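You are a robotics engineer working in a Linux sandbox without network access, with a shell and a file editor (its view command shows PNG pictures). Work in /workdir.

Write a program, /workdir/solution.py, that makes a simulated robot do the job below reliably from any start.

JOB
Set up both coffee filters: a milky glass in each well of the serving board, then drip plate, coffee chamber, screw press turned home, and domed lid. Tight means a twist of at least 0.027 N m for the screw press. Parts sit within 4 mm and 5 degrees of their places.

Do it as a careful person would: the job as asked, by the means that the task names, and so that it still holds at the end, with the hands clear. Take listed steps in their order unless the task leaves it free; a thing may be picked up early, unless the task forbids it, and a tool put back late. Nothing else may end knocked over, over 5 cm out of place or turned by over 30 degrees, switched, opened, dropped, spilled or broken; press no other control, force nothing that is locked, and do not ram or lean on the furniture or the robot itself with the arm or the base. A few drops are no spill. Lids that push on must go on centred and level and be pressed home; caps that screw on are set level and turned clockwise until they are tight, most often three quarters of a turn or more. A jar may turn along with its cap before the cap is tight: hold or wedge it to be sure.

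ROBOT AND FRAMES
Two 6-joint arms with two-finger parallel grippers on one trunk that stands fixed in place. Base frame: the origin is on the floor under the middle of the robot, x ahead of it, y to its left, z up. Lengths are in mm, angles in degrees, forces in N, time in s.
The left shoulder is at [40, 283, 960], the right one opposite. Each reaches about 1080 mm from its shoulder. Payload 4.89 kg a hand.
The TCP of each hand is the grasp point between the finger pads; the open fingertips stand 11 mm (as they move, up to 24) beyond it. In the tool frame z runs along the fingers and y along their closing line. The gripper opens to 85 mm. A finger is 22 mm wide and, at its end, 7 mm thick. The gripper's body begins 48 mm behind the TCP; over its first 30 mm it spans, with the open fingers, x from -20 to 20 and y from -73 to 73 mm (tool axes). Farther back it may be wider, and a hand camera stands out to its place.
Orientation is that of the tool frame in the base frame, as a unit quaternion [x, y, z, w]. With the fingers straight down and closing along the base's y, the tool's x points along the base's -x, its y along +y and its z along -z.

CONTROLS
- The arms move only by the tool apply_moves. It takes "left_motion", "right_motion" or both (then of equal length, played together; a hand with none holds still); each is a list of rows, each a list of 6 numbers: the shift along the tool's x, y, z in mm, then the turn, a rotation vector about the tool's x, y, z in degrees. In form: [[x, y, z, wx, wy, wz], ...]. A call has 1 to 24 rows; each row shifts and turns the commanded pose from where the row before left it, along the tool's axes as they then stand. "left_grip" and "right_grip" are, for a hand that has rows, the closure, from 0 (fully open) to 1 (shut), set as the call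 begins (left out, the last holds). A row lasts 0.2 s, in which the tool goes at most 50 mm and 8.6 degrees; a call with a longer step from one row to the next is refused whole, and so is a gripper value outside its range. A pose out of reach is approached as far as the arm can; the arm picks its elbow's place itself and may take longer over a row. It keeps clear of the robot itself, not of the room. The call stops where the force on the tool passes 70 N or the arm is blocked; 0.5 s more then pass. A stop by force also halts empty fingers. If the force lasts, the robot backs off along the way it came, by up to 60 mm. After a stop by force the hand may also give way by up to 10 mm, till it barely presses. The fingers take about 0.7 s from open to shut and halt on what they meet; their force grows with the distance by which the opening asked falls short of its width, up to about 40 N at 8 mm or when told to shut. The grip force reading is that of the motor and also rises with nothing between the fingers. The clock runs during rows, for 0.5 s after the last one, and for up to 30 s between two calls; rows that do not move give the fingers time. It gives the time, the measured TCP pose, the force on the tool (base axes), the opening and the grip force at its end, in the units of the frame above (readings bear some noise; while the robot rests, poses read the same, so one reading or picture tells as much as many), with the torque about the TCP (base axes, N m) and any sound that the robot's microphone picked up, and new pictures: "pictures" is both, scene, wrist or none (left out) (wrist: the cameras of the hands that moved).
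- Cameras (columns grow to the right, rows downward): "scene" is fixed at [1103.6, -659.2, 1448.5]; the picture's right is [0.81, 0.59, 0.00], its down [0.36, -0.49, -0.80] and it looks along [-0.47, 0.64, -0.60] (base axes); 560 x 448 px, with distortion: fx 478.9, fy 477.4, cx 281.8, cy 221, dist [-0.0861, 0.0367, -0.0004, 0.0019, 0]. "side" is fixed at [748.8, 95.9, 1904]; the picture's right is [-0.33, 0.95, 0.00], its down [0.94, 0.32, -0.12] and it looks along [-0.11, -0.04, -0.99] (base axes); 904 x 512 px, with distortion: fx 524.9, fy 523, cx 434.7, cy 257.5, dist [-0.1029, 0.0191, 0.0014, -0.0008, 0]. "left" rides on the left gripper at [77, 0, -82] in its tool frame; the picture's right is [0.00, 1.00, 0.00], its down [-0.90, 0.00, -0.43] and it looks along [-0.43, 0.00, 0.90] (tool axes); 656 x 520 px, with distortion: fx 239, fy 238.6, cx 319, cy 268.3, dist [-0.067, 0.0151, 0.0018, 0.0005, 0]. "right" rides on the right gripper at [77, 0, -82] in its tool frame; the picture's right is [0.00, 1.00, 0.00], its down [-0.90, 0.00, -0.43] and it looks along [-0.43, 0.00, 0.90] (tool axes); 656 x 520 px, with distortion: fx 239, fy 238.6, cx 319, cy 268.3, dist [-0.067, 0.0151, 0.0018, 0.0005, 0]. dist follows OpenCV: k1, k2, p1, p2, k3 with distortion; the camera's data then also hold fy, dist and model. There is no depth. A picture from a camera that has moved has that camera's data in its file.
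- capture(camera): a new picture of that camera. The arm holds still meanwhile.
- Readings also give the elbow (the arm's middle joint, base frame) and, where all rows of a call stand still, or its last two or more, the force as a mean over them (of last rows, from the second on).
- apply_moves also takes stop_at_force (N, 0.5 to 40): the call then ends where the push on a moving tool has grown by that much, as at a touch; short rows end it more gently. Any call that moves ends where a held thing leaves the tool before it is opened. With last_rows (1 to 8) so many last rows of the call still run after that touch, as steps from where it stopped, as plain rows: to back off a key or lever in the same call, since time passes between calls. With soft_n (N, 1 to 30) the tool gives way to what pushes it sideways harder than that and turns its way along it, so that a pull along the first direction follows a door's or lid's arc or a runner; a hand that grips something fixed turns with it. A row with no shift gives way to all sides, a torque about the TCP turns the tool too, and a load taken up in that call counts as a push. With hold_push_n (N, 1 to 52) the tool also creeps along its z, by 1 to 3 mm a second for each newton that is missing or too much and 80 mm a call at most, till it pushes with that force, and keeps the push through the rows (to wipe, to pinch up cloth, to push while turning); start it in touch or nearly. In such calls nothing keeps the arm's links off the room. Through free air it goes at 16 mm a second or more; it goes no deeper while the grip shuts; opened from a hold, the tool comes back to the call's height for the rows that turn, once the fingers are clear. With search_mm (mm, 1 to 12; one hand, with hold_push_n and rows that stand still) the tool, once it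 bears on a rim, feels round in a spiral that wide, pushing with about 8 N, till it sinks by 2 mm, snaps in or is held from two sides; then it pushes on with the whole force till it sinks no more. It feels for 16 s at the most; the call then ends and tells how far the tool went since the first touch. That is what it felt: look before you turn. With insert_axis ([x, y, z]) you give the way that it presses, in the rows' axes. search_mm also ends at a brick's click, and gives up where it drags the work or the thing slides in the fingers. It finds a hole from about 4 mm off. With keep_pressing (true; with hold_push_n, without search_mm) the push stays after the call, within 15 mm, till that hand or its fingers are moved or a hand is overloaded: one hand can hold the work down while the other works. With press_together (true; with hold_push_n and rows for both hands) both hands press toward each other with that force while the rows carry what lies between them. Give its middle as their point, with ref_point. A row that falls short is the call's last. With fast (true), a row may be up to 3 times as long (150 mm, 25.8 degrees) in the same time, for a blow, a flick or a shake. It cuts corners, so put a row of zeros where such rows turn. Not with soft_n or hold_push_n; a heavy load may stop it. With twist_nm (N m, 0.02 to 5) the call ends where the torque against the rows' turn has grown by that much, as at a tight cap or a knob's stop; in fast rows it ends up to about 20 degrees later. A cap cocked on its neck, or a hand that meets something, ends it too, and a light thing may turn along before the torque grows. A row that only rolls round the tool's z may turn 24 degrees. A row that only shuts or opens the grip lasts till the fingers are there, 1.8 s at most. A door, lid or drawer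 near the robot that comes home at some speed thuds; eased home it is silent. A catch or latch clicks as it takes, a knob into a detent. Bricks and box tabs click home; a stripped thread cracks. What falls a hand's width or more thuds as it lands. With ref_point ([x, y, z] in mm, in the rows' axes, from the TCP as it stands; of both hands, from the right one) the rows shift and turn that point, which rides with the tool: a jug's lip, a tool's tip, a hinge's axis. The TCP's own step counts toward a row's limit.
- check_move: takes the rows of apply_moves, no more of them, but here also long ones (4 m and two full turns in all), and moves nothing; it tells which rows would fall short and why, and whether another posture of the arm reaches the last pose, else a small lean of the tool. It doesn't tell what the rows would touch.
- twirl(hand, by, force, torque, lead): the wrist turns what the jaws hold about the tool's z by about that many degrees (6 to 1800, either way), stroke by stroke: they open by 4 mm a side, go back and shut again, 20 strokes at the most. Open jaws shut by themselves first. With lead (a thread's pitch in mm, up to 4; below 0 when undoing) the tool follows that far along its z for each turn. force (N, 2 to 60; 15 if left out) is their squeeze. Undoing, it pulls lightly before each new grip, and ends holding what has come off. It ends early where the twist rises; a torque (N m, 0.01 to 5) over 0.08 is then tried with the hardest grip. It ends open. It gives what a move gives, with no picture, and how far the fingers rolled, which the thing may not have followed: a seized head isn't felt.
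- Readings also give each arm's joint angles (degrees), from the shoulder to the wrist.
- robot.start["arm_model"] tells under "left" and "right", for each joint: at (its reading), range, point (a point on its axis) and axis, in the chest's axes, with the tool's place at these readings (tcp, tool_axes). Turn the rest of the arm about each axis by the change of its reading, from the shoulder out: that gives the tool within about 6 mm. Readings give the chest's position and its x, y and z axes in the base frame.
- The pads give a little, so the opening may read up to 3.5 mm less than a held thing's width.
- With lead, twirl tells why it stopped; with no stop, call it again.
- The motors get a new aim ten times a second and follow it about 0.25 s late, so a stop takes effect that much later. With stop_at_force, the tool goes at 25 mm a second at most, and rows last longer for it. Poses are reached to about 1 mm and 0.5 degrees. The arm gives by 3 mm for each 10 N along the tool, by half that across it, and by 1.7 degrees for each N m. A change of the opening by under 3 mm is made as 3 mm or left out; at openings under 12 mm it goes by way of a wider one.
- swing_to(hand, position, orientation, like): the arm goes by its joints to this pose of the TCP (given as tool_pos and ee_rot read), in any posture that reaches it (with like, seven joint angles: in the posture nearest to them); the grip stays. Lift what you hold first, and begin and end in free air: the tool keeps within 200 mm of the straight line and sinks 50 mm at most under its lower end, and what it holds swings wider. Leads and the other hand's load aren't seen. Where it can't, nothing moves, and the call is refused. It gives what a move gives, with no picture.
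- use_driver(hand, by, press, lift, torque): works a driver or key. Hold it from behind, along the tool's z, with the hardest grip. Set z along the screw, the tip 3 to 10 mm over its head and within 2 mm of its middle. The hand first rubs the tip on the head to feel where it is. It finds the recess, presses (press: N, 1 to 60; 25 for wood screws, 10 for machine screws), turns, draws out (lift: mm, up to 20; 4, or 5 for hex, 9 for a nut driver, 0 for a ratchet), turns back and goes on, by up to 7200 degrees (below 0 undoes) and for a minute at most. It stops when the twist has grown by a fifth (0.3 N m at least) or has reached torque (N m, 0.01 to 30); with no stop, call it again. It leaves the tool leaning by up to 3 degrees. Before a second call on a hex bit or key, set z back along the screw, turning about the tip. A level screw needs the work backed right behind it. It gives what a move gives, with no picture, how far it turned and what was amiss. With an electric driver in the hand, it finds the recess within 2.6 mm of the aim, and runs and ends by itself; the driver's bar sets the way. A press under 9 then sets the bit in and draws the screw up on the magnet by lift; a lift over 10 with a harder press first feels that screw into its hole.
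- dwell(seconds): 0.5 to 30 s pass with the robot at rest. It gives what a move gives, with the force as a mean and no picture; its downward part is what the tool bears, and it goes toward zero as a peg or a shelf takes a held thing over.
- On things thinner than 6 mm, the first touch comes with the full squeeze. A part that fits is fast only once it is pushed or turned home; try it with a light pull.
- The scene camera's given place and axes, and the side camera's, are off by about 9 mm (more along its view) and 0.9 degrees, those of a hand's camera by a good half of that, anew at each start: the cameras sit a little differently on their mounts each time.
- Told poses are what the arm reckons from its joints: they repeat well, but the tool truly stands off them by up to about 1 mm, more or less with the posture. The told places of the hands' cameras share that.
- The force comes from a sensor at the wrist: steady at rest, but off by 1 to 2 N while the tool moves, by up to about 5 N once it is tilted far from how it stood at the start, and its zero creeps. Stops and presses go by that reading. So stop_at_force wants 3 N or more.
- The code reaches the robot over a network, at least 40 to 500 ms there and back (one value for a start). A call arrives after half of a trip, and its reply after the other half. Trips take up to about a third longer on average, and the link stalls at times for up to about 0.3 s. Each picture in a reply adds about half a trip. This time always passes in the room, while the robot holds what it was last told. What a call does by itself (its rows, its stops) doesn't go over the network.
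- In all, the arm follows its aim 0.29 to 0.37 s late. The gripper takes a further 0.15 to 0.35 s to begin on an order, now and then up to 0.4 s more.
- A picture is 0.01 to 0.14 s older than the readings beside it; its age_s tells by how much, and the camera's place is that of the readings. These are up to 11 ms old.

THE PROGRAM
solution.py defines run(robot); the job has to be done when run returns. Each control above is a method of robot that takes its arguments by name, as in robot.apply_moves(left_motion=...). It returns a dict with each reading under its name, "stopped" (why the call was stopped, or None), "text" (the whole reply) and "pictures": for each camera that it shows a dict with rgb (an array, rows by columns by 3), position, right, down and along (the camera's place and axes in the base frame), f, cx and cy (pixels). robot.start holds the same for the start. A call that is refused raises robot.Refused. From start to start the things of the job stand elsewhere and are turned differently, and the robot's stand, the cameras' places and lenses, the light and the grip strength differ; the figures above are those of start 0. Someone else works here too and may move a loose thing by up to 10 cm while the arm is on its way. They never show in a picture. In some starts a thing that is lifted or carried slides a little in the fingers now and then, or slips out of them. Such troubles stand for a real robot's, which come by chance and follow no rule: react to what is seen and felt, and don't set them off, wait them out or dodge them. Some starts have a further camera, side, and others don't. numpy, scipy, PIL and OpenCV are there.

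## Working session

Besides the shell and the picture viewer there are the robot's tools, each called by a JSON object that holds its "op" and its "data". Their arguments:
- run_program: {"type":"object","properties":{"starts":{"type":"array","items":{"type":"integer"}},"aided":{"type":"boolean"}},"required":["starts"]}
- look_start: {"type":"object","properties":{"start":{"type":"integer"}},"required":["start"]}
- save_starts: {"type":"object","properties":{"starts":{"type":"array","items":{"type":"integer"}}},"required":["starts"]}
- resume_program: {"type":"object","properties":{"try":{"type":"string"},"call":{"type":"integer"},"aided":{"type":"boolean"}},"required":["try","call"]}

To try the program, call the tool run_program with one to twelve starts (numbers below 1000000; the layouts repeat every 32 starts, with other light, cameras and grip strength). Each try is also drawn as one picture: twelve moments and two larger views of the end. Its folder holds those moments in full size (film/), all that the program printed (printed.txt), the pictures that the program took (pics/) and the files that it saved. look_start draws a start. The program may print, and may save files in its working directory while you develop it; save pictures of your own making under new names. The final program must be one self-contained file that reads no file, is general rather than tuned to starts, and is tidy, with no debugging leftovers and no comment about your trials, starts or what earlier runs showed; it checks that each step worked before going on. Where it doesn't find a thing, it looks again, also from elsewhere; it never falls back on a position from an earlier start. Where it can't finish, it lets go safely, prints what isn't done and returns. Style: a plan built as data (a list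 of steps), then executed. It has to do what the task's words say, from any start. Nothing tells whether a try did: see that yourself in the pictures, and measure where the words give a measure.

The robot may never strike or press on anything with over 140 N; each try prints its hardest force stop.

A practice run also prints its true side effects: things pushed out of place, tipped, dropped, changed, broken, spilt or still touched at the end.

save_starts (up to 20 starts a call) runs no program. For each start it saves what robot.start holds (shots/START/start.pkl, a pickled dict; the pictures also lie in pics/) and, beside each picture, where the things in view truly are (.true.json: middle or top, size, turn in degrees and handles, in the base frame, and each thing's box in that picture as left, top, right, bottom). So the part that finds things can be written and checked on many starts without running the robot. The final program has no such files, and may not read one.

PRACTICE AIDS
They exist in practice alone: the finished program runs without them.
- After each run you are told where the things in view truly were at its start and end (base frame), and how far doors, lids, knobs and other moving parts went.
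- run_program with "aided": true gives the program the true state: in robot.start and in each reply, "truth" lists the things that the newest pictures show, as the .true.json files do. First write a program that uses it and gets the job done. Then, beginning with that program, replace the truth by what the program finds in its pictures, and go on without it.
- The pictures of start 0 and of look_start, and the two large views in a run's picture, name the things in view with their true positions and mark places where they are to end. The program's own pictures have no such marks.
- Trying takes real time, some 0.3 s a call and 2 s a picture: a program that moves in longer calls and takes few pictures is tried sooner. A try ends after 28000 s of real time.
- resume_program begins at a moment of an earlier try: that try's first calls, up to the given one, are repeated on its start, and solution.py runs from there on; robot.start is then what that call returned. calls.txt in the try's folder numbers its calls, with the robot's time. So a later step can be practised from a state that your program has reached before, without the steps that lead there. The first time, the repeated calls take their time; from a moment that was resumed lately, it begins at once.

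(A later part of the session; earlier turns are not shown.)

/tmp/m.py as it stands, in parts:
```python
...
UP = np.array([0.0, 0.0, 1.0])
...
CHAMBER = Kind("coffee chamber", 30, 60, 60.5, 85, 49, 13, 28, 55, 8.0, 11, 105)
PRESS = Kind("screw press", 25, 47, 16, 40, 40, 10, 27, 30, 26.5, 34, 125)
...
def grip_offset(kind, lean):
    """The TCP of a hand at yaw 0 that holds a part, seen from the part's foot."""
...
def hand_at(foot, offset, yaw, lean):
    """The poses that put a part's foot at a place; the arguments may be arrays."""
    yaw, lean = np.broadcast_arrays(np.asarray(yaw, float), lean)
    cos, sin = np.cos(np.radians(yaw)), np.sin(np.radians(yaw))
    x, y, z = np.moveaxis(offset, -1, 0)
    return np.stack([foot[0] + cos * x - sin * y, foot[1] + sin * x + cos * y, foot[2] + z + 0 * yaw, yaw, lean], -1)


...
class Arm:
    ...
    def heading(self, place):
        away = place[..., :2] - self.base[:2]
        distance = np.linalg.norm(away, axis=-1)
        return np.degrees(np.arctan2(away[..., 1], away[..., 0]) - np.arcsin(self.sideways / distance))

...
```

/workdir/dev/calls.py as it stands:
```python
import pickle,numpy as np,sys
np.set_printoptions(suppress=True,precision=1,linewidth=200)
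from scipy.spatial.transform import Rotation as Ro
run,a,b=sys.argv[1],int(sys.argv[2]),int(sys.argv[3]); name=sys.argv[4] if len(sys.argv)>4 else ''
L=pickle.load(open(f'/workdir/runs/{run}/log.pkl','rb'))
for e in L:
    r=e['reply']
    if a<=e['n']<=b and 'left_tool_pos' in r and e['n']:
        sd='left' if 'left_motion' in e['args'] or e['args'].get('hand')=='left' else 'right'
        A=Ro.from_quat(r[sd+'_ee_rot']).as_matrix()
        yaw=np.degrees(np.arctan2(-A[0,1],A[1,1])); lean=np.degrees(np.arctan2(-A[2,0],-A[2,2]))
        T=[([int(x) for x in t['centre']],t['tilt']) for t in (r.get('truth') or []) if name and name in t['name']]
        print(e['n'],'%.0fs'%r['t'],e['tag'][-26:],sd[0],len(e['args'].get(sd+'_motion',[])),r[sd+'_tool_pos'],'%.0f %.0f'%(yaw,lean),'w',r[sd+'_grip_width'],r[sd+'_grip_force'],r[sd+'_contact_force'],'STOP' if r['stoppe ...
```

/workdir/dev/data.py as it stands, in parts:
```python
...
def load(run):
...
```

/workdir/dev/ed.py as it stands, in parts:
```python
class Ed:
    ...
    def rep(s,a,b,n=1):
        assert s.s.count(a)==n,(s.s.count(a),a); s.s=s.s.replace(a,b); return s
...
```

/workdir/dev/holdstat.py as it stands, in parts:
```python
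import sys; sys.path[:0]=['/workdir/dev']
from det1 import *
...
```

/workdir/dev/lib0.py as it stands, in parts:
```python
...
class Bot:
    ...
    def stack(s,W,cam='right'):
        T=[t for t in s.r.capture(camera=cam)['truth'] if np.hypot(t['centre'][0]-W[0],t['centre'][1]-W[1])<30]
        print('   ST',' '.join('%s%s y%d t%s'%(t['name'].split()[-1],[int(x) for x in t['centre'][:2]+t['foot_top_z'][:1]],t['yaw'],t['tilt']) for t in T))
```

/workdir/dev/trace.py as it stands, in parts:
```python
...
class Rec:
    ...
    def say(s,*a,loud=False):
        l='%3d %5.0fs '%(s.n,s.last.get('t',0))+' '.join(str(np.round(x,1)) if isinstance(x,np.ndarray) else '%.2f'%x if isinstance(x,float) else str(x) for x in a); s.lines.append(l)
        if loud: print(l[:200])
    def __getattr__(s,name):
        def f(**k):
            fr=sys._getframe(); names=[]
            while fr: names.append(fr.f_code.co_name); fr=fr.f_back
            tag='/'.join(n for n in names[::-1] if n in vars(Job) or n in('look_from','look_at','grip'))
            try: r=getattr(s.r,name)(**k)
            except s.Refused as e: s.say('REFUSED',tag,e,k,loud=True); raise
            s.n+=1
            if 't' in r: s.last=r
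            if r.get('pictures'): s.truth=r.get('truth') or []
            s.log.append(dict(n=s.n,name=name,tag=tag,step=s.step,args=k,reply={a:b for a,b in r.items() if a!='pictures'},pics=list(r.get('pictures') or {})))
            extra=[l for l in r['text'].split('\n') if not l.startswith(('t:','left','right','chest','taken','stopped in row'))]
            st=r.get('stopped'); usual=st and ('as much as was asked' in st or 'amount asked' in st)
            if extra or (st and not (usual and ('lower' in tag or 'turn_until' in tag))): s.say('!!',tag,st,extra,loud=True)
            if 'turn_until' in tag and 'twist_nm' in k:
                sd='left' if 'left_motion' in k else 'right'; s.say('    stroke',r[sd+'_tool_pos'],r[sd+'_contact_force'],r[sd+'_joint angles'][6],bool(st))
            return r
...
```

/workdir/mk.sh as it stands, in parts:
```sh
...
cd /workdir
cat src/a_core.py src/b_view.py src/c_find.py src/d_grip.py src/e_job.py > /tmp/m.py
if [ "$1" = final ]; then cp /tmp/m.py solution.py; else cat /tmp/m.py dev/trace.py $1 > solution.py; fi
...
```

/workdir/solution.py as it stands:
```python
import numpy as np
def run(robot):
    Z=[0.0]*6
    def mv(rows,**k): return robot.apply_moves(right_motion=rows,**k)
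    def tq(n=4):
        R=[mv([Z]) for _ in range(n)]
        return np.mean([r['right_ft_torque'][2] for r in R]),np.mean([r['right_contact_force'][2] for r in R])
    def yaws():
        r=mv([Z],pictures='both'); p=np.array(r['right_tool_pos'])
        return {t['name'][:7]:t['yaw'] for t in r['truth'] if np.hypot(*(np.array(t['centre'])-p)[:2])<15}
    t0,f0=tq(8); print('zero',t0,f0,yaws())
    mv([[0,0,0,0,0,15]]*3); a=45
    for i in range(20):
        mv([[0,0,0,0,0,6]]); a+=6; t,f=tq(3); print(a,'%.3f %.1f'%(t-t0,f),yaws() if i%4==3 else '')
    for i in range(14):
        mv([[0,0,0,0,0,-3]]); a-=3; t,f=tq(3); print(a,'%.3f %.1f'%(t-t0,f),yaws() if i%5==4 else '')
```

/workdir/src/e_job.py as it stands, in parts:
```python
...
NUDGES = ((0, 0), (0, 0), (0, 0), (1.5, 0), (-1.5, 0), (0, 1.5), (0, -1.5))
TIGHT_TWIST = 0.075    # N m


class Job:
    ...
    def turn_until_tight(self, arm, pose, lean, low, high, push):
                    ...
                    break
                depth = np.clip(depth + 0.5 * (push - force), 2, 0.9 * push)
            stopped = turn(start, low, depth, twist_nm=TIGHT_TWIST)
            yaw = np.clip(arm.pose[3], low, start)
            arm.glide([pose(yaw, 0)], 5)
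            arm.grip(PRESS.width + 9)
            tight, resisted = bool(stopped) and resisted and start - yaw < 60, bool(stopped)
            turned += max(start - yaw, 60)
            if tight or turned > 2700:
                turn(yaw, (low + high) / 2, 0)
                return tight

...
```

{"op": "resume_program", "data": {"try": "033_start40", "call": 202, "aided": true}}

```text
start 40: the program ran to its end; ended at 734 s after 153 calls; force stops 0; side effects: filter press is still touched; picture: runs/034_start40/film.png
truly, at the start (base frame, mm): milky glass middle [794.0, 101.0, 842.0], turned -11.0 degrees; drip plate middle [828.0, 259.0, 809.0], turned -85.0 degrees; coffee chamber middle [725.0, 315.0, 830.0], turned -163.0 degrees; domed lid middle [699.0, 65.0, 818.0], turned -165.0 degrees; milky glass middle [886.0, -285.0, 842.0], turned -77.0 degrees; drip plate middle [890.0, -397.0, 809.0], turned 122.0 degrees; coffee chamber middle [703.0, -295.0, 830.0], turned 1.0 degrees; domed lid middle [793.0, -278.0, 818.0], turned -99.0 degrees; screw press middle [747.0, -56.0, 823.0], turned -131.0 degrees; screw press middle [732.0, -187.0, 823.0], turned -44.0 degrees; juice glass middle [1000.0, 165.0, 848.0], turned -90.0 degrees; serving board middle [855.0, -110.0, 809.0], turned -90.0 degrees; lime half middle [1009.0, 10.0, 820.0], turned -90.0 degrees; spoon drawer middle [853.0, 420.0, 689.0], slid to 0.0 (shut 0.0, open 315.0)
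truly, at the end (base frame, mm): milky glass middle [855.0, -52.0, 850.0], turned -22.0 degrees; drip plate middle [855.0, -53.0, 896.0], turned -122.0 degrees; coffee chamber middle [855.0, -54.0, 925.0], turned 158.0 degrees; domed lid middle [699.0, 65.0, 818.0], turned -165.0 degrees; milky glass middle [854.0, -168.0, 850.0], turned -72.0 degrees; drip plate middle [856.0, -167.0, 896.0], turned 55.0 degrees; coffee chamber middle [856.0, -169.0, 925.0], turned -60.0 degrees; domed lid middle [793.0, -278.0, 818.0], turned -99.0 degrees; screw press middle [747.0, -56.0, 823.0], turned -131.0 degrees; screw press middle [856.0, -169.0, 940.0], turned -75.0 degrees; serving board middle [855.0, -110.0, 809.0], turned -90.0 degrees; mixing bowl middle [1050.0, -180.0, 827.0], turned -90.0 degrees; lime half middle [1040.0, -23.0, 821.0], turned 0.0 degrees; lime half middle [1009.0, 10.0, 820.0], turned -90.0 degrees; utensil drawer middle [853.0, -130.0, 689.0], slid to 0.0 (shut 0.0, open 315.0); pork piece middle [1022.0, -360.0, 824.0], turned -90.0 degrees
truly, parts that move: spoon drawer slides from 0 (shut) to 315 (open) mm: 0 at the start, 0 to 0 on the way, 0 at the end; utensil drawer slides from 0 (shut) to 315 (open) mm: 0 at the start, 0 to 0 on the way, 0 at the end
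zero -0.00375 11.5 {'milky g': -69.0, 'drip pl': 122.0, 'coffee ': 10.0, 'screw p': 47.0}
51 -0.010 11.7 
57 -0.003 11.8 
63 0.004 11.5 
69 0.004 11.9 {'milky g': -69.0, 'drip pl': 122.0, 'coffee ': 10.0, 'screw p': -22.0}
75 0.000 11.8 
81 -0.010 11.6 
87 -0.003 11.2 
93 -0.003 11.4 {'milky g': -70.0, 'drip pl': 122.0, 'coffee ': 9.0, 'screw p': -46.0}
99 0.004 11.6 
105 0.007 11.6 
111 -0.003 11.3 
117 -0.006 11.5 {'milky g': -71.0, 'drip pl': 99.0, 'coffee ': -15.0, 'screw p': -69.0}
123 -0.003 12.4 
129 -0.010 11.4 
135 -0.016 12.5 
141 -0.013 11.9 {'milky g': -72.0, 'drip pl': 76.0, 'coffee ': -38.0, 'screw p': -93.0}
147 0.010 12.2 
153 0.000 12.2 
159 0.000 12.5 
165 0.007 11.6 {'milky g': -73.0, 'drip pl': 53.0, 'coffee ': -62.0, 'screw p': -117.0}
162 0.007 11.6 
159 -0.020 11.7 
156 -0.020 11.9 
153 -0.016 11.9 
150 -0.006 12.4 {'milky g': -72.0, 'drip pl': 54.0, 'coffee ': -61.0, 'screw p': -102.0}
147 -0.006 11.6 
144 -0.016 13.2 
141 -0.013 12.2 
138 -0.023 11.5 
135 -0.016 12.0 {'milky g': -72.0, 'drip pl': 54.0, 'coffee ': -60.0, 'screw p': -87.0}
132 -0.023 11.5 
129 -0.016 11.9 
126 -0.016 12.2 
123 -0.013 11.5
```

```bash
cd /workdir && python3 - <<'E'
import pickle
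for run in ('033_start40',):
    L=pickle.load(open(f'runs/{run}/log.pkl','rb'))
    for e in L:
        if 195<=e['n']<=212: print(e['n'],e['reply']['right_ft_torque'],e['reply']['right_contact_force'],e['reply']['stopped'])
E
cat > /tmp/probe.py <<'E'
import numpy as np
from scipy.spatial.transform import Rotation as Ro
def run(robot):
    Z=[0.0]*6
    def mv(rows,**k): return robot.apply_moves(right_motion=rows,**k)
    def tq(n=4):
        R=[mv([Z]) for _ in range(n)]
        return np.mean([r['right_ft_torque'][2] for r in R]),np.mean([r['right_contact_force'][2] for r in R])
    def yaws():
        r=mv([Z],pictures='wrist'); p=np.array(r['right_tool_pos'])
        d={t['name'][:5]:t['yaw'] for t in r['truth'] if np.hypot(*(np.array(t['centre'])-p)[:2])<15}
        return 'j6 %.1f'%r['right_joint angles'][6],d,(d.get('screw',0)-d.get('coffe',0)+180)%360-180
    t0,f0=tq(4); print('zero',t0,f0,yaws())
    r=mv([[0,0,0,0,0,23]]*7); print('fast',r['right_ft_torque'],r['right_contact_force'],yaws()); print(tq(3))
    a=0
    for i in range(14):
        r=mv([[0,0,0,0,0,-3]]); a-=3; t,f=tq(2); print(a,r['right_ft_torque'][2],'%.3f %.1f'%(t,f),yaws() if i%2 else '')
E
cp /tmp/probe.py solution.py
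```

```text
195 [0.0, -0.02, 0.0] [0.0, 0.0, 0.0] None
196 [0.01, 0.12, 0.0] [-0.4, -0.4, 12.0] None
197 [0.06, 0.05, 0.01] [0.0, 0.0, 10.8] None
198 [0.04, -0.02, 0.0] [-0.1, -0.2, 0.3] None
199 [0.03, -0.02, 0.0] [-0.2, -0.1, 0.4] None
200 [0.07, -0.1, 0.0] [-0.6, -0.4, -0.1] None
201 [0.01, -0.07, -0.01] [-0.5, 0.0, -0.1] None
202 [0.03, 0.01, -0.02] [-1.4, -0.5, 11.9] None
203 [-0.04, -0.09, 0.01] [-1.0, 0.3, 0.6] stopped in row 8 (right hand): the torque grew by the amount asked; the commanded pose is now the measured one
204 [0.07, 0.01, -0.01] [-0.3, 0.0, 0.0] None
205 [0.02, -0.12, -0.01] [-0.8, 0.0, -0.1] None
206 [-0.01, -0.08, -0.01] [-0.5, 0.2, 0.3] None
207 [0.06, -0.07, -0.01] [-0.5, -0.3, 0.3] None
208 [0.03, 0.08, -0.02] [-0.7, -0.4, 12.2] None
209 [-0.02, -0.07, 0.02] [-0.4, 0.3, 0.9] stopped in row 4 (right hand): the torque grew by the amount asked; the commanded pose is now the measured one
210 [0.02, -0.03, 0.0] [-0.5, 0.1, 0.1] None
211 [0.04, -0.05, -0.01] [-0.4, -0.1, 0.2] None
212 [0.07, -0.03, 0.0] [-0.2, -0.2, -0.2] None
```

{"op": "resume_program", "data": {"try": "033_start40", "call": 202, "aided": true}}

```text
start 40: the program ran to its end; ended at 640 s after 59 calls; force stops 0; side effects: filter press is still touched; picture: runs/035_start40/film.png
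truly, at the start (base frame, mm): milky glass middle [794.0, 101.0, 842.0], turned -11.0 degrees; drip plate middle [828.0, 259.0, 809.0], turned -85.0 degrees; coffee chamber middle [725.0, 315.0, 830.0], turned -163.0 degrees; domed lid middle [699.0, 65.0, 818.0], turned -165.0 degrees; milky glass middle [886.0, -285.0, 842.0], turned -77.0 degrees; drip plate middle [890.0, -397.0, 809.0], turned 122.0 degrees; coffee chamber middle [703.0, -295.0, 830.0], turned 1.0 degrees; domed lid middle [793.0, -278.0, 818.0], turned -99.0 degrees; screw press middle [747.0, -56.0, 823.0], turned -131.0 degrees; screw press middle [732.0, -187.0, 823.0], turned -44.0 degrees; juice glass middle [1000.0, 165.0, 848.0], turned -90.0 degrees; serving board middle [855.0, -110.0, 809.0], turned -90.0 degrees; lime half middle [1009.0, 10.0, 820.0], turned -90.0 degrees; spoon drawer middle [853.0, 420.0, 689.0], slid to 0.0 (shut 0.0, open 315.0)
truly, at the end (base frame, mm): milky glass middle [854.0, -52.0, 850.0], turned -22.0 degrees; drip plate middle [854.0, -53.0, 896.0], turned -121.0 degrees; coffee chamber middle [855.0, -54.0, 925.0], turned 158.0 degrees; domed lid middle [699.0, 65.0, 818.0], turned -165.0 degrees; milky glass middle [854.0, -168.0, 850.0], turned -68.0 degrees; drip plate middle [856.0, -168.0, 896.0], turned 55.0 degrees; coffee chamber middle [856.0, -169.0, 925.0], turned -57.0 degrees; domed lid middle [793.0, -278.0, 818.0], turned -99.0 degrees; screw press middle [747.0, -56.0, 823.0], turned -131.0 degrees; screw press middle [855.0, -169.0, 940.0], turned -72.0 degrees; serving board middle [855.0, -110.0, 809.0], turned -90.0 degrees; mixing bowl middle [1050.0, -180.0, 827.0], turned -90.0 degrees; lime half middle [1040.0, -23.0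, 821.0], turned 0.0 degrees; lime half middle [1009.0, 10.0, 820.0], turned -90.0 degrees; utensil drawer middle [853.0, -130.0, 689.0], slid to 0.0 (shut 0.0, open 315.0); pork piece middle [1022.0, -360.0, 824.0], turned -90.0 degrees
truly, parts that move: spoon drawer slides from 0 (shut) to 315 (open) mm: 0 at the start, 0 to 0 on the way, 0 at the end; utensil drawer slides from 0 (shut) to 315 (open) mm: 0 at the start, 0 to 0 on the way, 0 at the end
zero -0.0025 11.525 ('j6 -84.9', {'milky': -69.0, 'drip ': 122.0, 'coffe': 10.0, 'screw': 47.0}, 37.0)
fast [0.01, -0.01, 0.09] [-1.0, -0.3, 12.1] ('j6 76.1', {'milky': -69.0, 'drip ': 54.0, 'coffe': -59.0, 'screw': -114.0}, -55.0)
(np.float64(-0.006666666666666667), np.float64(11.766666666666666))
-3 -0.06 -0.020 11.9 
-6 -0.07 -0.025 11.7 ('j6 69.9', {'milky': -69.0, 'drip ': 54.0, 'coffe': -58.0, 'screw': -108.0}, -50.0)
-9 -0.04 0.005 11.6 
-12 -0.05 -0.020 11.8 ('j6 63.9', {'milky': -69.0, 'drip ': 55.0, 'coffe': -58.0, 'screw': -102.0}, -44.0)
-15 -0.03 -0.005 11.8 
-18 -0.05 -0.020 12.1 ('j6 58.1', {'milky': -68.0, 'drip ': 55.0, 'coffe': -57.0, 'screw': -96.0}, -39.0)
-21 -0.04 -0.010 11.5 
-24 -0.03 -0.010 12.6 ('j6 52.0', {'milky': -68.0, 'drip ': 55.0, 'coffe': -57.0, 'screw': -90.0}, -33.0)
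-27 -0.02 -0.005 11.7 
-30 -0.02 -0.010 11.8 ('j6 46.3', {'milky': -68.0, 'drip ': 55.0, 'coffe': -57.0, 'screw': -84.0}, -27.0)
-33 0.0 0.000 11.2 
-36 -0.03 -0.025 12.2 ('j6 39.9', {'milky': -68.0, 'drip ': 55.0, 'coffe': -57.0, 'screw': -78.0}, -21.0)
-39 -0.02 -0.020 11.9 
-42 -0.01 -0.010 12.0 ('j6 34.1', {'milky': -68.0, 'drip ': 55.0, 'coffe': -57.0, 'screw': -72.0}, -15.0)
```

```bash
cd /workdir && cat > /tmp/e1.py <<'E'
import sys; sys.path.insert(0,'/workdir/dev')
from ed import Ed
with Ed('e_job.py') as e:
    e.rep("turned > 2700","turned > MOST_TURNING")
    e.rep("TIGHT_TWIST = 0.075    # N m\n","TIGHT_TWIST = 0.075    # N m\nMOST_TURNING = 9 * 360\n")
with Ed('../dev/trace.py') as e:
    e.rep("('lower' in tag or 'turn_until' in tag)","('lower' in tag or 'turn_until' in tag or 'put_aside' in tag)")
open('/workdir/dev/x_lean.py','w').write('''
_bs=best_stroke; _count=[]
def best_stroke(arms,stack):
    r=_bs(arms,stack); _count.append(1)
    if len(_count)==2 and int(R.start['left_tool_pos'][0])%2==0:
        arm=r[0]; foot=stack[CHAMBER].foot+PRESS.rise*UP; lean=10 if int(R.start['left_tool_pos'][1])%2 else 15
        poses=hand_at(foot,grip_offset(PRESS,lean),arm.heading(foot)+np.arange(-60,61,5),lean)
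        R.say('PRACTICE lean',lean,loud=True); return arm,lean,poses[0,3],poses[-1,3]
    return r
''')
E
python3 /tmp/e1.py && ./mk.sh dev/x_lean.py
```

```text
(no output)
```

{"op": "run_program", "data": {"starts": [41,43,44,45,46,47], "aided": true}}

```text
start 41: the program ran to its end; ended at 837 s after 362 calls; force stops 0; side effects: none; picture: runs/036_start41/film.png
truly, at the start (base frame, mm): milky glass middle [837.0, 209.0, 842.0], turned -175.0 degrees; drip plate middle [780.0, 431.0, 809.0], turned -151.0 degrees; coffee chamber middle [728.0, 297.0, 830.0], turned 131.0 degrees; domed lid middle [697.0, 183.0, 818.0], turned 158.0 degrees; milky glass middle [808.0, -152.0, 842.0], turned -96.0 degrees; drip plate middle [786.0, -267.0, 809.0], turned -101.0 degrees; coffee chamber middle [621.0, -269.0, 830.0], turned 99.0 degrees; domed lid middle [705.0, -158.0, 818.0], turned 98.0 degrees; screw press middle [681.0, 83.0, 823.0], turned -153.0 degrees; screw press middle [674.0, -59.0, 823.0], turned -169.0 degrees; juice glass middle [950.0, 315.0, 848.0], turned -90.0 degrees
truly, at the end (base frame, mm): milky glass middle [803.0, 98.0, 850.0], turned 174.0 degrees; drip plate middle [805.0, 99.0, 896.0], turned -161.0 degrees; coffee chamber middle [806.0, 97.0, 925.0], turned 130.0 degrees; domed lid middle [806.0, 97.0, 968.0], turned 152.0 degrees; milky glass middle [805.0, -18.0, 850.0], turned -87.0 degrees; drip plate middle [805.0, -17.0, 896.0], turned 173.0 degrees; coffee chamber middle [804.0, -18.0, 925.0], turned 11.0 degrees; domed lid middle [804.0, -17.0, 968.0], turned 105.0 degrees; screw press middle [806.0, 97.0, 940.0], turned -151.0 degrees; screw press middle [804.0, -18.0, 940.0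], turned 100.0 degrees
truly, parts that move: utensil drawer slides from 0 (shut) to 315 (open) mm: 0 at the start, 0 to 0 on the way, 0 at the end; spoon drawer slides from 0 (shut) to 315 (open) mm: 0 at the start, 0 to 0 on the way, 0 at the end
 57   187s    again drip plate None [780.3 430.1 799.5] err [-21.7  73.1   0. ] tilt 0
 58   189s   reach False left cost 0.00 [780.3 430.1 818.3  11.5   0. ]
 59   192s   MOVED drip plate [780.3 430.1 799.5] [802.6 356.8 799.5] err [ 0.6 -0.2  0. ] tilt 0
 59   192s   reach False left cost 1.80 [802.6 356.7 818.3 -18.5   0. ]
177   448s    support screw press 0.58 true [0.1 0.4 4.6] 1
177   448s    SLID True [0.6 0.5 1.8] [ 1.5 -0.6  0. ] 1.31
178   452s    support screw press 0.97 true [0.  0.3 4.3] 1
184   463s PRACTICE lean 15
Both filters are set up.

start 43: the program ran to its end; ended at 867 s after 361 calls; force stops 0; side effects: none; picture: runs/036_start43/film.png
truly, at the start (base frame, mm): milky glass middle [779.0, 120.0, 842.0], turned -163.0 degrees; drip plate middle [699.0, 234.0, 809.0], turned 60.0 degrees; coffee chamber middle [718.0, 353.0, 830.0], turned -7.0 degrees; domed lid middle [669.0, 113.0, 818.0], turned 40.0 degrees; milky glass middle [831.0, -250.0, 842.0], turned 134.0 degrees; drip plate middle [772.0, -374.0, 809.0], turned -120.0 degrees; coffee chamber middle [663.0, -359.0, 830.0], turned -76.0 degrees; domed lid middle [686.0, -232.0, 818.0], turned -105.0 degrees; screw press middle [668.0, -28.0, 823.0], turned 149.0 degrees; screw press middle [703.0, -114.0, 823.0], turned 37.0 degrees; serving board middle [805.0, -60.0, 809.0], turned -90.0 degrees
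truly, at the end (base frame, mm): milky glass middle [805.0, -3.0, 850.0], turned -172.0 degrees; drip plate middle [806.0, -3.0, 896.0], turned 55.0 degrees; coffee chamber middle [805.0, -3.0, 925.0], turned -8.0 degrees; domed lid middle [805.0, -2.0, 968.0], turned 34.0 degrees; milky glass middle [806.0, -117.0, 850.0], turned 143.0 degrees; drip plate middle [806.0, -117.0, 896.0], turned -171.0 degrees; coffee chamber middle [805.0, -116.0, 925.0], turned -126.0 degrees; domed lid middle [804.0, -117.0, 968.0], turned -97.0 degrees; screw press middle [805.0, -116.0, 940.0], turned 86.0 degrees; screw press middle [805.0, -3.0, 940.0], turned 44.0 degrees
truly, parts that move: utensil drawer slides from 0 (shut) to 315 (open) mm: 0 at the start, 0 to 0 on the way, 0 at the end
178   466s PRACTICE lean 15
Both filters are set up.

start 44: the program ran to its end; ended at 823 s after 356 calls; force stops 0; side effects: none; picture: runs/036_start44/film.png
truly, at the start (base frame, mm): milky glass middle [830.0, 98.0, 842.0], turned -83.0 degrees; drip plate middle [828.0, 247.0, 809.0], turned -87.0 degrees; coffee chamber middle [752.0, 398.0, 830.0], turned -90.0 degrees; domed lid middle [710.0, 240.0, 818.0], turned -78.0 degrees; milky glass middle [790.0, -253.0, 842.0], turned -5.0 degrees; drip plate middle [843.0, -372.0, 809.0], turned -81.0 degrees; coffee chamber middle [686.0, -366.0, 830.0], turned -50.0 degrees; domed lid middle [668.0, -202.0, 818.0], turned -151.0 degrees; screw press middle [699.0, 85.0, 823.0], turned -121.0 degrees; screw press middle [691.0, -2.0, 823.0], turned 87.0 degrees; juice glass middle [950.0, 215.0, 848.0], turned -90.0 degrees; sauce dish middle [960.0, 450.0, 813.0], turned -90.0 degrees; spoon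 drawer middle [803.0, 470.0, 689.0], slid to 0.0 (shut 0.0, open 315.0); soup spoon middle [940.0, 560.0, 806.0], turned 10.0 degrees; serving board middle [805.0, -60.0, 809.0], turned -90.0 degrees
truly, at the end (base frame, mm): milky glass middle [804.0, -2.0, 850.0], turned -77.0 degrees; drip plate middle [804.0, -3.0, 896.0], turned -120.0 degrees; coffee chamber middle [804.0, -3.0, 925.0], turned -108.0 degrees; domed lid middle [804.0, -3.0, 968.0], turned -80.0 degrees; milky glass middle [805.0, -117.0, 850.0], turned 4.0 degrees; drip plate middle [804.0, -117.0, 896.0], turned -108.0 degrees; coffee chamber middle [805.0, -118.0, 925.0], turned -77.0 degrees; domed lid middle [805.0, -118.0, 968.0], turned -147.0 degrees; screw press middle [804.0, -3.0, 940.0], turned -144.0 degrees; screw press middle [805.0, -118.0, 940.0], turned 46.0 degrees
truly, parts that move: spoon drawer slides from 0 (shut) to 315 (open) mm: 0 at the start, 0 to 0 on the way, 0 at the end; utensil drawer slides from 0 (shut) to 315 (open) mm: 0 at the start, 0 to 0 on the way, 0 at the end
174   440s    support screw press 1.07 true [-1.   0.5 -0.5] 3
180   452s PRACTICE lean 10
Both filters are set up.

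start 45: the program ran to its end; ended at 874 s after 358 calls; force stops 0; side effects: none; picture: runs/036_start45/film.png
truly, at the start (base frame, mm): milky glass middle [861.0, 189.0, 842.0], turned 154.0 degrees; drip plate middle [869.0, 293.0, 809.0], turned -174.0 degrees; coffee chamber middle [745.0, 310.0, 830.0], turned -102.0 degrees; domed lid middle [721.0, 130.0, 818.0], turned 5.0 degrees; milky glass middle [869.0, -181.0, 842.0], turned -123.0 degrees; drip plate middle [874.0, -331.0, 809.0], turned -73.0 degrees; coffee chamber middle [747.0, -304.0, 830.0], turned -38.0 degrees; domed lid middle [736.0, -178.0, 818.0], turned 149.0 degrees; screw press middle [751.0, 41.0, 823.0], turned -144.0 degrees; screw press middle [732.0, -79.0, 823.0], turned -44.0 degrees
truly, at the end (base frame, mm): milky glass middle [854.0, 49.0, 850.0], turned 143.0 degrees; drip plate middle [855.0, 50.0, 896.0], turned 172.0 degrees; coffee chamber middle [855.0, 48.0, 925.0], turned -119.0 degrees; domed lid middle [856.0, 47.0, 968.0], turned 1.0 degrees; milky glass middle [854.0, -68.0, 850.0], turned -116.0 degrees; drip plate middle [853.0, -68.0, 896.0], turned -128.0 degrees; coffee chamber middle [855.0, -69.0, 925.0], turned -95.0 degrees; domed lid middle [854.0, -69.0, 968.0], turned 154.0 degrees; screw press middle [855.0, 48.0, 940.0], turned -141.0 degrees; screw press middle [855.0, -69.0, 940.0], turned -102.0 degrees
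truly, parts that move: utensil drawer slides from 0 (shut) to 315 (open) mm: 0 at the start, 0 to 0 on the way, 0 at the end; spoon drawer slides from 0 (shut) to 315 (open) mm: 0 at the start, 0 to 0 on the way, 0 at the end
179   477s PRACTICE lean 15
Both filters are set up.

start 46: the program ran to its end; ended at 905 s after 403 calls; force stops 0; side effects: none; picture: runs/036_start46/film.png
truly, at the start (base frame, mm): milky glass middle [701.0, 351.0, 842.0], turned 17.0 degrees; drip plate middle [811.0, 224.0, 809.0], turned -25.0 degrees; coffee chamber middle [674.0, 202.0, 830.0], turned -148.0 degrees; domed lid middle [674.0, 56.0, 818.0], turned -55.0 degrees; milky glass middle [841.0, -238.0, 842.0], turned -79.0 degrees; drip plate middle [845.0, -340.0, 809.0], turned -103.0 degrees; coffee chamber middle [700.0, -348.0, 830.0], turned -177.0 degrees; domed lid middle [645.0, -232.0, 818.0], turned -2.0 degrees; screw press middle [754.0, -226.0, 823.0], turned -102.0 degrees; screw press middle [674.0, -80.0, 823.0], turned -160.0 degrees; serving board middle [805.0, -60.0, 809.0], turned -90.0 degrees
truly, at the end (base frame, mm): milky glass middle [804.0, -3.0, 850.0], turned 2.0 degrees; drip plate middle [803.0, -2.0, 896.0], turned -29.0 degrees; coffee chamber middle [804.0, -3.0, 925.0], turned -150.0 degrees; domed lid middle [804.0, -3.0, 968.0], turned -56.0 degrees; milky glass middle [805.0, -118.0, 850.0], turned -71.0 degrees; drip plate middle [805.0, -118.0, 896.0], turned 116.0 degrees; coffee chamber middle [805.0, -120.0, 925.0], turned 58.0 degrees; domed lid middle [805.0, -120.0, 968.0], turned 2.0 degrees; screw press middle [805.0, -120.0, 940.0], turned 143.0 degrees; screw press middle [804.0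, -3.0, 940.0], turned -155.0 degrees
truly, parts that move: utensil drawer slides from 0 (shut) to 315 (open) mm: 0 at the start, 0 to 0 on the way, 0 at the end; spoon drawer slides from 0 (shut) to 315 (open) mm: 0 at the start, 0 to 0 on the way, 0 at the end
 50   170s    support drip plate 0.22 true [ 0.2 -0.1 -6.9] 0
 50   170s   lowered False [ 0.2  0.1 18.1] seat [ 804.  -120.2  886.5] yaw -2.67
 51   173s    support drip plate 0.20 true [ 0.5 -0.2 -6.1] 0
 51   173s    SLID False [0. 0. 0.] [0. 0. 0.] 0.20
 52   176s    support drip plate 0.18 true [ 0.7  0.2 -6.2] 0
 52   176s    SLID False [0. 0. 0.] [0. 0. 0.] 0.18
 53   179s    support drip plate 0.27 true [ 0.8  0.4 -6.2] 0
 53   179s    SLID False [0. 0. 0.] [0. 0. 0.] 0.27
 54   183s    support drip plate 0.20 true [-0.1  0.5 -6.5] 0
 54   183s    SLID False [0. 0. 0.] [0. 0. 0.] 0.20
 65   223s   searched drip plate [ 840.5 -239.3  809. ] 0.00 err [-0.5 -1.3  0. ] tilt 0
219   530s PRACTICE lean 15
Both filters are set up.

start 47: the program ran to its end; ended at 1017 s after 381 calls; force stops 0; side effects: none; picture: runs/036_start47/film.png
truly, at the start (base frame, mm): milky glass middle [806.0, 106.0, 842.0], turned -115.0 degrees; drip plate middle [626.0, 299.0, 809.0], turned 59.0 degrees; coffee chamber middle [805.0, 347.0, 830.0], turned -60.0 degrees; domed lid middle [692.0, 182.0, 818.0], turned -59.0 degrees; milky glass middle [836.0, -224.0, 842.0], turned -101.0 degrees; drip plate middle [829.0, -371.0, 809.0], turned 80.0 degrees; coffee chamber middle [648.0, -381.0, 830.0], turned -3.0 degrees; domed lid middle [683.0, -270.0, 818.0], turned 52.0 degrees; screw press middle [698.0, 7.0, 823.0], turned -158.0 degrees; screw press middle [654.0, -84.0, 823.0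], turned 72.0 degrees; pork piece middle [972.0, -310.0, 824.0], turned -90.0 degrees; juice glass middle [950.0, 215.0, 848.0], turned -90.0 degrees; serving board middle [805.0, -60.0, 809.0], turned -90.0 degrees; pork piece middle [1000.0, -339.0, 824.0], turned 0.0 degrees; pork bowl middle [1000.0, -310.0, 833.0], turned -90.0 degrees; pork piece middle [999.0, -284.0, 825.0], turned 180.0 degrees
truly, at the end (base frame, mm): milky glass middle [806.0, -2.0, 850.0], turned -128.0 degrees; drip plate middle [806.0, -2.0, 896.0], turned 29.0 degrees; coffee chamber middle [806.0, -3.0, 925.0], turned -9.0 degrees; domed lid middle [806.0, -3.0, 968.0], turned -69.0 degrees; milky glass middle [807.0, -118.0, 850.0], turned -95.0 degrees; drip plate middle [808.0, -118.0, 896.0], turned 102.0 degrees; coffee chamber middle [809.0, -119.0, 925.0], turned 21.0 degrees; domed lid middle [810.0, -119.0, 968.0], turned 61.0 degrees; screw press middle [806.0, -3.0, 940.0], turned -164.0 degrees; screw press middle [809.0, -119.0, 940.0], turned 80.0 degrees
truly, parts that move: utensil drawer slides from 0 (shut) to 315 (open) mm: 0 at the start, 0 to 0 on the way, 0 at the end; spoon drawer slides from 0 (shut) to 315 (open) mm: 0 at the start, 0 to 0 on the way, 0 at the end
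 33   143s   MOVED milky glass [805.8 107.  799.1] [875.2 145.4 799.1] err [ 0.2  1.4 -0.4] tilt 0
 33   143s   reach False left cost 0.00 [875.3 145.5 875.9 -13.2   0. ]
 86   295s    support coffee chamber 0.59 true [ 0.9 -0.  -0.1] 1
 86   295s    SLID True [ 1.8  0.  -1.2] [ 1.9 -0.1  0. ] 1.68
204   568s PRACTICE lean 10
Could not inspect both filters: no hand has the reach and the room to carry it there.
Not done: inspect both filters.
```

```bash
cd /workdir && grep -v "cpu\|stroke \[\|hold \[\|support" runs/036_start47/trace.txt | cut -c1-170 | awk '/board \[/ || /filter 1/ {p=1} /filter 2/ {p=0} /inspect/ {p=1} p' | grep -v "   part\|clutter"
```

```text
  2     6s board [809.2 -59.5 793.2  89.8] 0.97 
  2     6s == calibrate the hand cameras
 10    38s board [805.1 -58.9 798.9  90. ] 0.93 [-0.5  1.9 -6.9  0.2  0.4 -0.1]
 19    76s board [804.8 -59.4 799.4  90. ] 0.96 [ 0.5  4.   9.5 -0.3  0.5  0.3]
 19    76s == find the parts
 19    76s == set the milky glass of filter 1
 21   110s    again milky glass [ 835.5 -221.9  799.1] moved [-0.1  0.5] err [-0.5  2.1 -0.4] tilt 0
 22   112s    again milky glass [ 835.6 -221.7  799.1] moved [0.1 0.2] err [-0.4  2.3 -0.4] tilt 0
 23   116s    again milky glass [ 836.1 -221.8  799.1] moved [ 0.6 -0.1] err [ 0.1  2.2 -0.4] tilt 0
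 23   116s   reach True right cost 0.00 [ 835.6 -221.7  875.9    4.7    0. ]
 25   122s    again well [ 805.3 -116.6  799.1] moved [0.4 0.5] 
 28   129s   lowered True [ 0.3 -0.2  0. ] seat [ 805.3 -116.6  807.1] yaw 12.58
 31   135s    again milky glass [ 804.5 -117.   807.1] moved [-1.  -0.1] err [-0.5  2.  -0.4] tilt 0
 31   135s   sits milky glass True off [-0.8 -0.4] tilt 0.53 true [ 805.  -119.   807.5] 0
 44   172s == set the drip plate of filter 1
 46   180s    again drip plate [ 829.8 -368.8  799.1] moved [0.2 0.5] err [ 0.8  2.2 -0.4] tilt 0
 47   183s    again drip plate [ 829.3 -368.9  799.1] moved [-0.6 -0. ] err [ 0.3  2.1 -0.4] tilt 0
 48   186s    again drip plate [ 829.4 -368.6  799.1] moved [0.1 0.2] err [ 0.4  2.4 -0.4] tilt 0
 48   186s   reach True right cost 0.00 [ 829.3 -368.9  817.9   -6.2    0. ]
 50   193s    again milky glass [ 804.6 -117.   807.1] moved [0. 0.] err [-0.4  2.  -0.4] tilt 0
 53   200s   lowered True [-0.3 -0.1 -0.1] seat [ 804.6 -117.   886.1] yaw -2.43
 56   205s    again drip plate [ 804.1 -117.2  886.1] moved [-0.2 -0.1] err [ 0.1  1.8 -0.4] tilt 0
 56   205s   sits drip plate True off [-0.4 -0.2] tilt 0.38 true [ 804.  -119.   886.5] 0
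 68   238s == set the coffee chamber of filter 1
 70   246s    again coffee chamber [ 648.2 -379.1  799.1] moved [-0.2 -0. ] err [ 0.2  1.9 -0.9] tilt 0
 71   249s    again coffee chamber [ 648.1 -378.7  799.1] moved [-0.1  0.4] err [ 0.1  2.3 -0.9] tilt 0
 72   253s    again coffee chamber [ 648.  -378.8  799.1] moved [-0.2 -0.1] err [-0.   2.2 -0.9] tilt 0
 72   253s   reach True right cost 0.00 [ 648.1 -378.7  854.    -9.1    0. ]
 74   261s    again drip plate [ 804.7 -117.2  886.1] moved [ 0.6 -0.1] err [ 0.7  1.8 -0.4] tilt 0
 77   268s   lowered True [-0.4 -0.5  0.1] seat [ 804.7 -117.2  894.1] yaw -2.46
 80   273s    again coffee chamber [ 804.7 -118.3  894.1] moved [ 0.4 -0.6] err [-0.3  1.7 -0.9] tilt 0
 80   273s   sits coffee chamber True off [ 0. -1.] tilt 0.52 true [ 805. -120.  895.] 0
 92   310s == set the screw press of filter 1
 94   318s    again screw press [654.5 -82.2 799.1] moved [0.4 0.5] err [ 0.5  1.8 -0.4] tilt 0
 95   321s    again screw press [654.4 -81.8 799.1] moved [-0.1  0.4] err [ 0.4  2.2 -0.4] tilt 0
 96   324s    again screw press [654.  -82.2 799.1] moved [-0.4 -0.4] err [ 0.   1.8 -0.4] tilt 0
 96   324s   reach True right cost 0.00 [654.4 -81.8 853.5  18.3   0. ]
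 98   331s    again coffee chamber [ 805.  -118.4  894.1] moved [ 0.2 -0.1] err [-0.   1.6 -0.9] tilt 0
102   342s   lowered True [ 0.6  0.4 -0.3] seat [ 805.  -118.4  920.6] yaw 12.46
105   348s    again coffee chamber [ 804.9 -118.   894.1] moved [-0.1  0.3] err [-0.1  1.  -0.9] tilt 0
105   348s    press height 26.73 err [-0.1  1.  -0.6] tilt 0
105   348s   sits screw press True off [0.6 0. ] tilt 1.91 true [ 805.  -119.   921.5] 0
105   348s == turn the screw press of filter 1 home
105   348s    stroke right 0 -152.52 177.48
106   350s    again coffee chamber [ 804.8 -117.9  894.1] moved [-0.   0.1] err [-0.2  1.1 -0.9] tilt 0
172   497s    again coffee chamber [ 804.7 -116.5  894.1] moved [-0.1  1.4] err [-0.3  1.5 -0.9] tilt 0
172   497s    press height 25.10 err [-0.3  1.5  2.7] tilt 0
172   497s    again coffee chamber [ 804.8 -116.6  894.1] moved [ 0. -0.] err [-0.2  1.4 -0.9] tilt 0
191   532s    again coffee chamber [ 808.8 -117.1  894.1] moved [ 4.  -0.5] err [-0.2  1.9 -0.9] tilt 0
191   532s    press height 22.24 err [-0.2  1.9 -0.1] tilt 0
350   927s == set the domed lid of filter 1
351   930s    again domed lid [ 683.2 -268.   799.1] moved [0.3 0.7] err [ 0.2  2.  -0.4] tilt 0
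352   933s    again domed lid [ 683.  -267.9  799.1] moved [-0.2  0.1] err [ 0.   2.1 -0.4] tilt 0
353   936s    again domed lid [ 683.1 -267.8  799.1] moved [0.1 0.1] err [ 0.1  2.2 -0.4] tilt 0
353   936s   reach True right cost 0.00 [ 683.  -267.9  849.5    1.6    0. ]
355   943s    again coffee chamber [ 809.4 -117.   894.1] moved [0.7 0.1] err [ 0.4  2.  -0.9] tilt 0
359   952s   lowered True [ 0.2 -0.3 -0.9] seat [ 809.4 -117.   948.1] yaw 12.49
362   958s    again domed lid [ 810.4 -117.4  948.1] moved [ 0.8 -0.1] err [ 0.4  1.6 -1.4] tilt 0
362   958s   sits domed lid True off [ 1.  -0.4] tilt 0.85 true [ 810.  -119.   949.5] 0
375   993s == inspect both filters
377  1001s    again domed lid [ 810.2 -117.4  948.1] moved [-0.2 -0.1] err [ 0.2  1.6 -1.4] tilt 0
377  1001s   sits domed lid True off [ 0.8 -0.4] tilt 0.82 true [ 810.  -119.   949.5] 0
378  1004s    again domed lid [ 809.8 -117.1  948.1] moved [-0.4  0.4] err [-0.2  1.9 -1.4] tilt 0
378  1004s   sits domed lid True off [ 0.3 -0.1] tilt 0.11 true [ 810.  -119.   949.5] 0
379  1009s    again domed lid [ 810.  -117.7  948.1] moved [ 0.2 -0.6] err [ 0.   1.3 -1.4] tilt 0
379  1009s   sits domed lid True off [ 0.6 -0.7] tilt 1.05 true [ 810.  -119.   949.5] 0
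380  1012s    again domed lid [806.3  -0.6 948.1] moved [0.5 1.3] err [ 0.3  2.4 -1.4] tilt 0
380  1012s   sits domed lid True off [0.6 1.5] tilt 0.42 true [806.   -3.  949.5] 0
```

```bash
cd /workdir && python3 dev/calls.py 036_start47 150 191 | cut -c1-150; python3 - <<'E'
import pickle
L=pickle.load(open(f'runs/036_start47/log.pkl','rb'))
for e in L:
    if e['n'] in (106,172,191): print(e['n'],[(t['name'][:6],t['centre'],t['yaw'],t['tilt']) for t in e['reply']['truth'] if abs(t['centre'][1]+118)<70 and abs(t['centre'][0]-805)<15])
E
```

```text
150 454s turn_home/turn_until_tight r 2 [805.6, -117.6, 973.3] -152 0 w 16.5 22.7 [0.4, 0.7, 0.0]  
151 456s home/turn_until_tight/grip r 1 [805.4, -117.3, 974.3] -152 0 w 25.2 0.1 [-0.2, 0.8, -0.1]  
152 459s turn_home/turn_until_tight r 12 [805.3, -117.3, 974.2] 98 -0 w 25.2 0.0 [0.3, 0.8, -0.5]  
153 461s home/turn_until_tight/grip r 1 [805.4, -117.3, 974.1] 98 -0 w 16.5 23.1 [0.7, 0.7, -0.2]  
154 462s turn_home/turn_until_tight r 2 [805.6, -117.2, 974.0] 98 -0 w 16.5 22.7 [-0.7, 0.3, 11.7]  
155 465s turn_home/turn_until_tight r 12 [805.5, -117.1, 973.5] -35 0 w 16.5 23.2 [0.7, 0.2, -0.1] STOP 
156 466s turn_home/turn_until_tight r 1 [804.6, -117.8, 973.6] -34 0 w 16.5 22.6 [0.2, 1.1, 0.0]  
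157 468s home/turn_until_tight/grip r 1 [804.7, -117.9, 973.6] -34 -0 w 25.2 0.0 [0.6, 0.8, -0.5]  
158 471s turn_home/turn_until_tight r 11 [804.7, -117.8, 973.7] 179 0 w 25.2 0.1 [0.3, 0.6, -0.9]  
159 472s home/turn_until_tight/grip r 1 [804.8, -117.9, 973.7] 178 0 w 16.5 22.6 [0.1, 0.6, -0.8]  
160 474s turn_home/turn_until_tight r 2 [804.9, -117.8, 973.6] 178 -0 w 16.5 23.2 [-0.8, 0.1, 9.8]  
161 478s turn_home/turn_until_tight r 16 [805.5, -117.9, 973.3] -11 0 w 16.5 22.3 [0.7, 0.4, 0.5] STOP 
162 480s turn_home/turn_until_tight r 1 [805.6, -118.1, 974.0] -11 -0 w 16.5 23.0 [0.4, 0.0, -0.6]  
163 481s home/turn_until_tight/grip r 1 [805.7, -118.1, 973.6] -11 -0 w 25.2 0.0 [0.3, 0.2, -0.5]  
164 483s turn_home/turn_until_tight r 6 [805.7, -118.0, 973.7] 98 0 w 25.2 0.1 [1.1, -0.1, -0.7]  
165 485s home/turn_until_tight/grip r 1 [805.6, -118.2, 973.7] 98 0 w 16.5 22.9 [1.2, 0.2, -0.5]  
166 486s turn_home/turn_until_tight r 2 [805.8, -117.9, 973.6] 98 0 w 16.5 22.5 [0.1, -0.3, 10.2]  
167 488s turn_home/turn_until_tight r 12 [806.5, -118.3, 972.5] 41 0 w 16.0 23.0 [0.9, 0.7, -0.7] STOP 
168 490s turn_home/turn_until_tight r 1 [804.3, -117.8, 973.5] 42 0 w 16.0 23.5 [0.3, 0.4, -0.6]  
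169 492s home/turn_until_tight/grip r 1 [804.5, -117.7, 973.9] 42 0 w 24.9 0.0 [0.1, 0.5, -0.4]  
170 493s turn_home/turn_until_tight r 3 [804.5, -117.7, 974.0] 13 0 w 24.9 0.0 [0.5, 0.3, -0.5]  
171 495s turn_home/withdraw r 4 [804.2, -117.8, 1009.3] 13 0 w 24.9 0.2 [0.6, 0.0, -0.6]  
172 497s turn_home/withdraw r 3 [804.7, -117.6, 1024.2] 13 -0 w 85.1 0.1 [0.7, 0.4, -0.7]  []
173 499s turn_home/grip r 1 [804.7, -117.6, 1024.2] 13 -0 w 26.0 0.1 [0.8, 0.2, -0.7]  
174 502s turn_home r 11 [804.5, -117.7, 974.4] 12 0 w 26.0 0.0 [0.7, 0.0, 0.0]  
175 505s turn_home/turn_until_tight r 9 [804.6, -117.7, 974.7] 177 -0 w 26.0 0.0 [0.3, -0.1, -0.4]  
176 507s home/turn_until_tight/grip r 1 [804.6, -117.7, 974.8] 177 -0 w 16.5 23.2 [0.6, -0.2, 0.0]  
177 508s turn_home/turn_until_tight r 3 [804.8, -117.6, 974.5] 177 -0 w 16.5 23.0 [-0.5, -0.5, 14.0]  
178 510s turn_home/turn_until_tight r 1 [805.1, -117.5, 973.5] 177 -0 w 16.5 23.1 [-0.4, -0.5, 14.5]  
179 511s turn_home/turn_until_tight r 1 [805.0, -117.5, 973.0] 177 -0 w 16.5 22.7 [-0.5, -0.8, 15.0]  
180 514s turn_home/turn_until_tight r 16 [804.6, -118.1, 970.0] 108 -0 w 15.7 22.8 [0.1, 0.4, 0.9] STOP 
181 515s turn_home/turn_until_tight r 1 [806.5, -118.1, 973.9] 108 -0 w 15.7 22.7 [0.8, 0.3, -0.7]  
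182 516s home/turn_until_tight/grip r 1 [806.5, -118.1, 973.9] 108 0 w 24.9 0.0 [0.4, 0.3, -0.5]  
183 518s turn_home/turn_until_tight r 2 [806.5, -118.1, 973.8] 98 0 w 24.9 0.0 [0.1, 0.2, -0.8]  
184 519s home/turn_until_tight/grip r 1 [806.5, -118.0, 973.8] 98 0 w 16.5 22.8 [0.3, 0.5, -0.8]  
185 521s turn_home/turn_until_tight r 3 [806.5, -118.0, 972.9] 98 0 w 16.5 22.9 [-0.4, -0.1, 14.4]  
186 523s turn_home/turn_until_tight r 12 [806.6, -118.3, 970.0] 65 0 w 16.0 22.9 [0.5, 0.1, 0.1] STOP 
187 524s turn_home/turn_until_tight r 1 [805.3, -117.8, 973.6] 65 -0 w 16.0 22.8 [0.0, 0.0, -0.8]  
188 526s home/turn_until_tight/grip r 1 [805.7, -117.5, 973.4] 65 -0 w 24.9 0.1 [0.7, 0.3, -0.7]  
189 528s turn_home/turn_until_tight r 4 [805.5, -117.7, 974.1] 13 0 w 24.9 0.0 [0.5, 0.2, -0.4]  
190 529s turn_home/withdraw r 4 [804.9, -117.9, 1008.6] 13 0 w 24.9 0.0 [0.5, 0.2, -0.9]  
191 532s turn_home/withdraw r 3 [805.3, -117.9, 1024.0] 13 -0 w 85.1 0.1 [0.1, 0.4, -0.1]  []
106 [('milky ', [805.0, -119.0, 850.0], -93.0, 0), ('drip p', [805.0, -119.0, 896.0], 83.0, 0), ('coffee', [805.0, -119.0, 925.0], 4.0, 0), ('screw ', [805.0, -119.0, 945.0], 61.0, 0), ('servin', [805.0, -60.0, 809.0], -90.0, 0)]
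172 [('milky ', [807.0, -118.0, 850.0], -94.0, 0), ('drip p', [806.0, -119.0, 896.0], 167.0, 0), ('coffee', [805.0, -118.0, 925.0], 87.0, 0), ('screw ', [805.0, -118.0, 940.0], 146.0, 0), ('servin', [805.0, -60.0, 809.0], -90.0, 0)]
191 [('milky ', [807.0, -118.0, 850.0], -95.0, 0), ('drip p', [808.0, -118.0, 896.0], 102.0, 0), ('coffee', [809.0, -119.0, 925.0], 21.0, 0), ('screw ', [809.0, -119.0, 940.0], 80.0, 0), ('servin', [806.0, -60.0, 809.0], -90.0, 0)]
```

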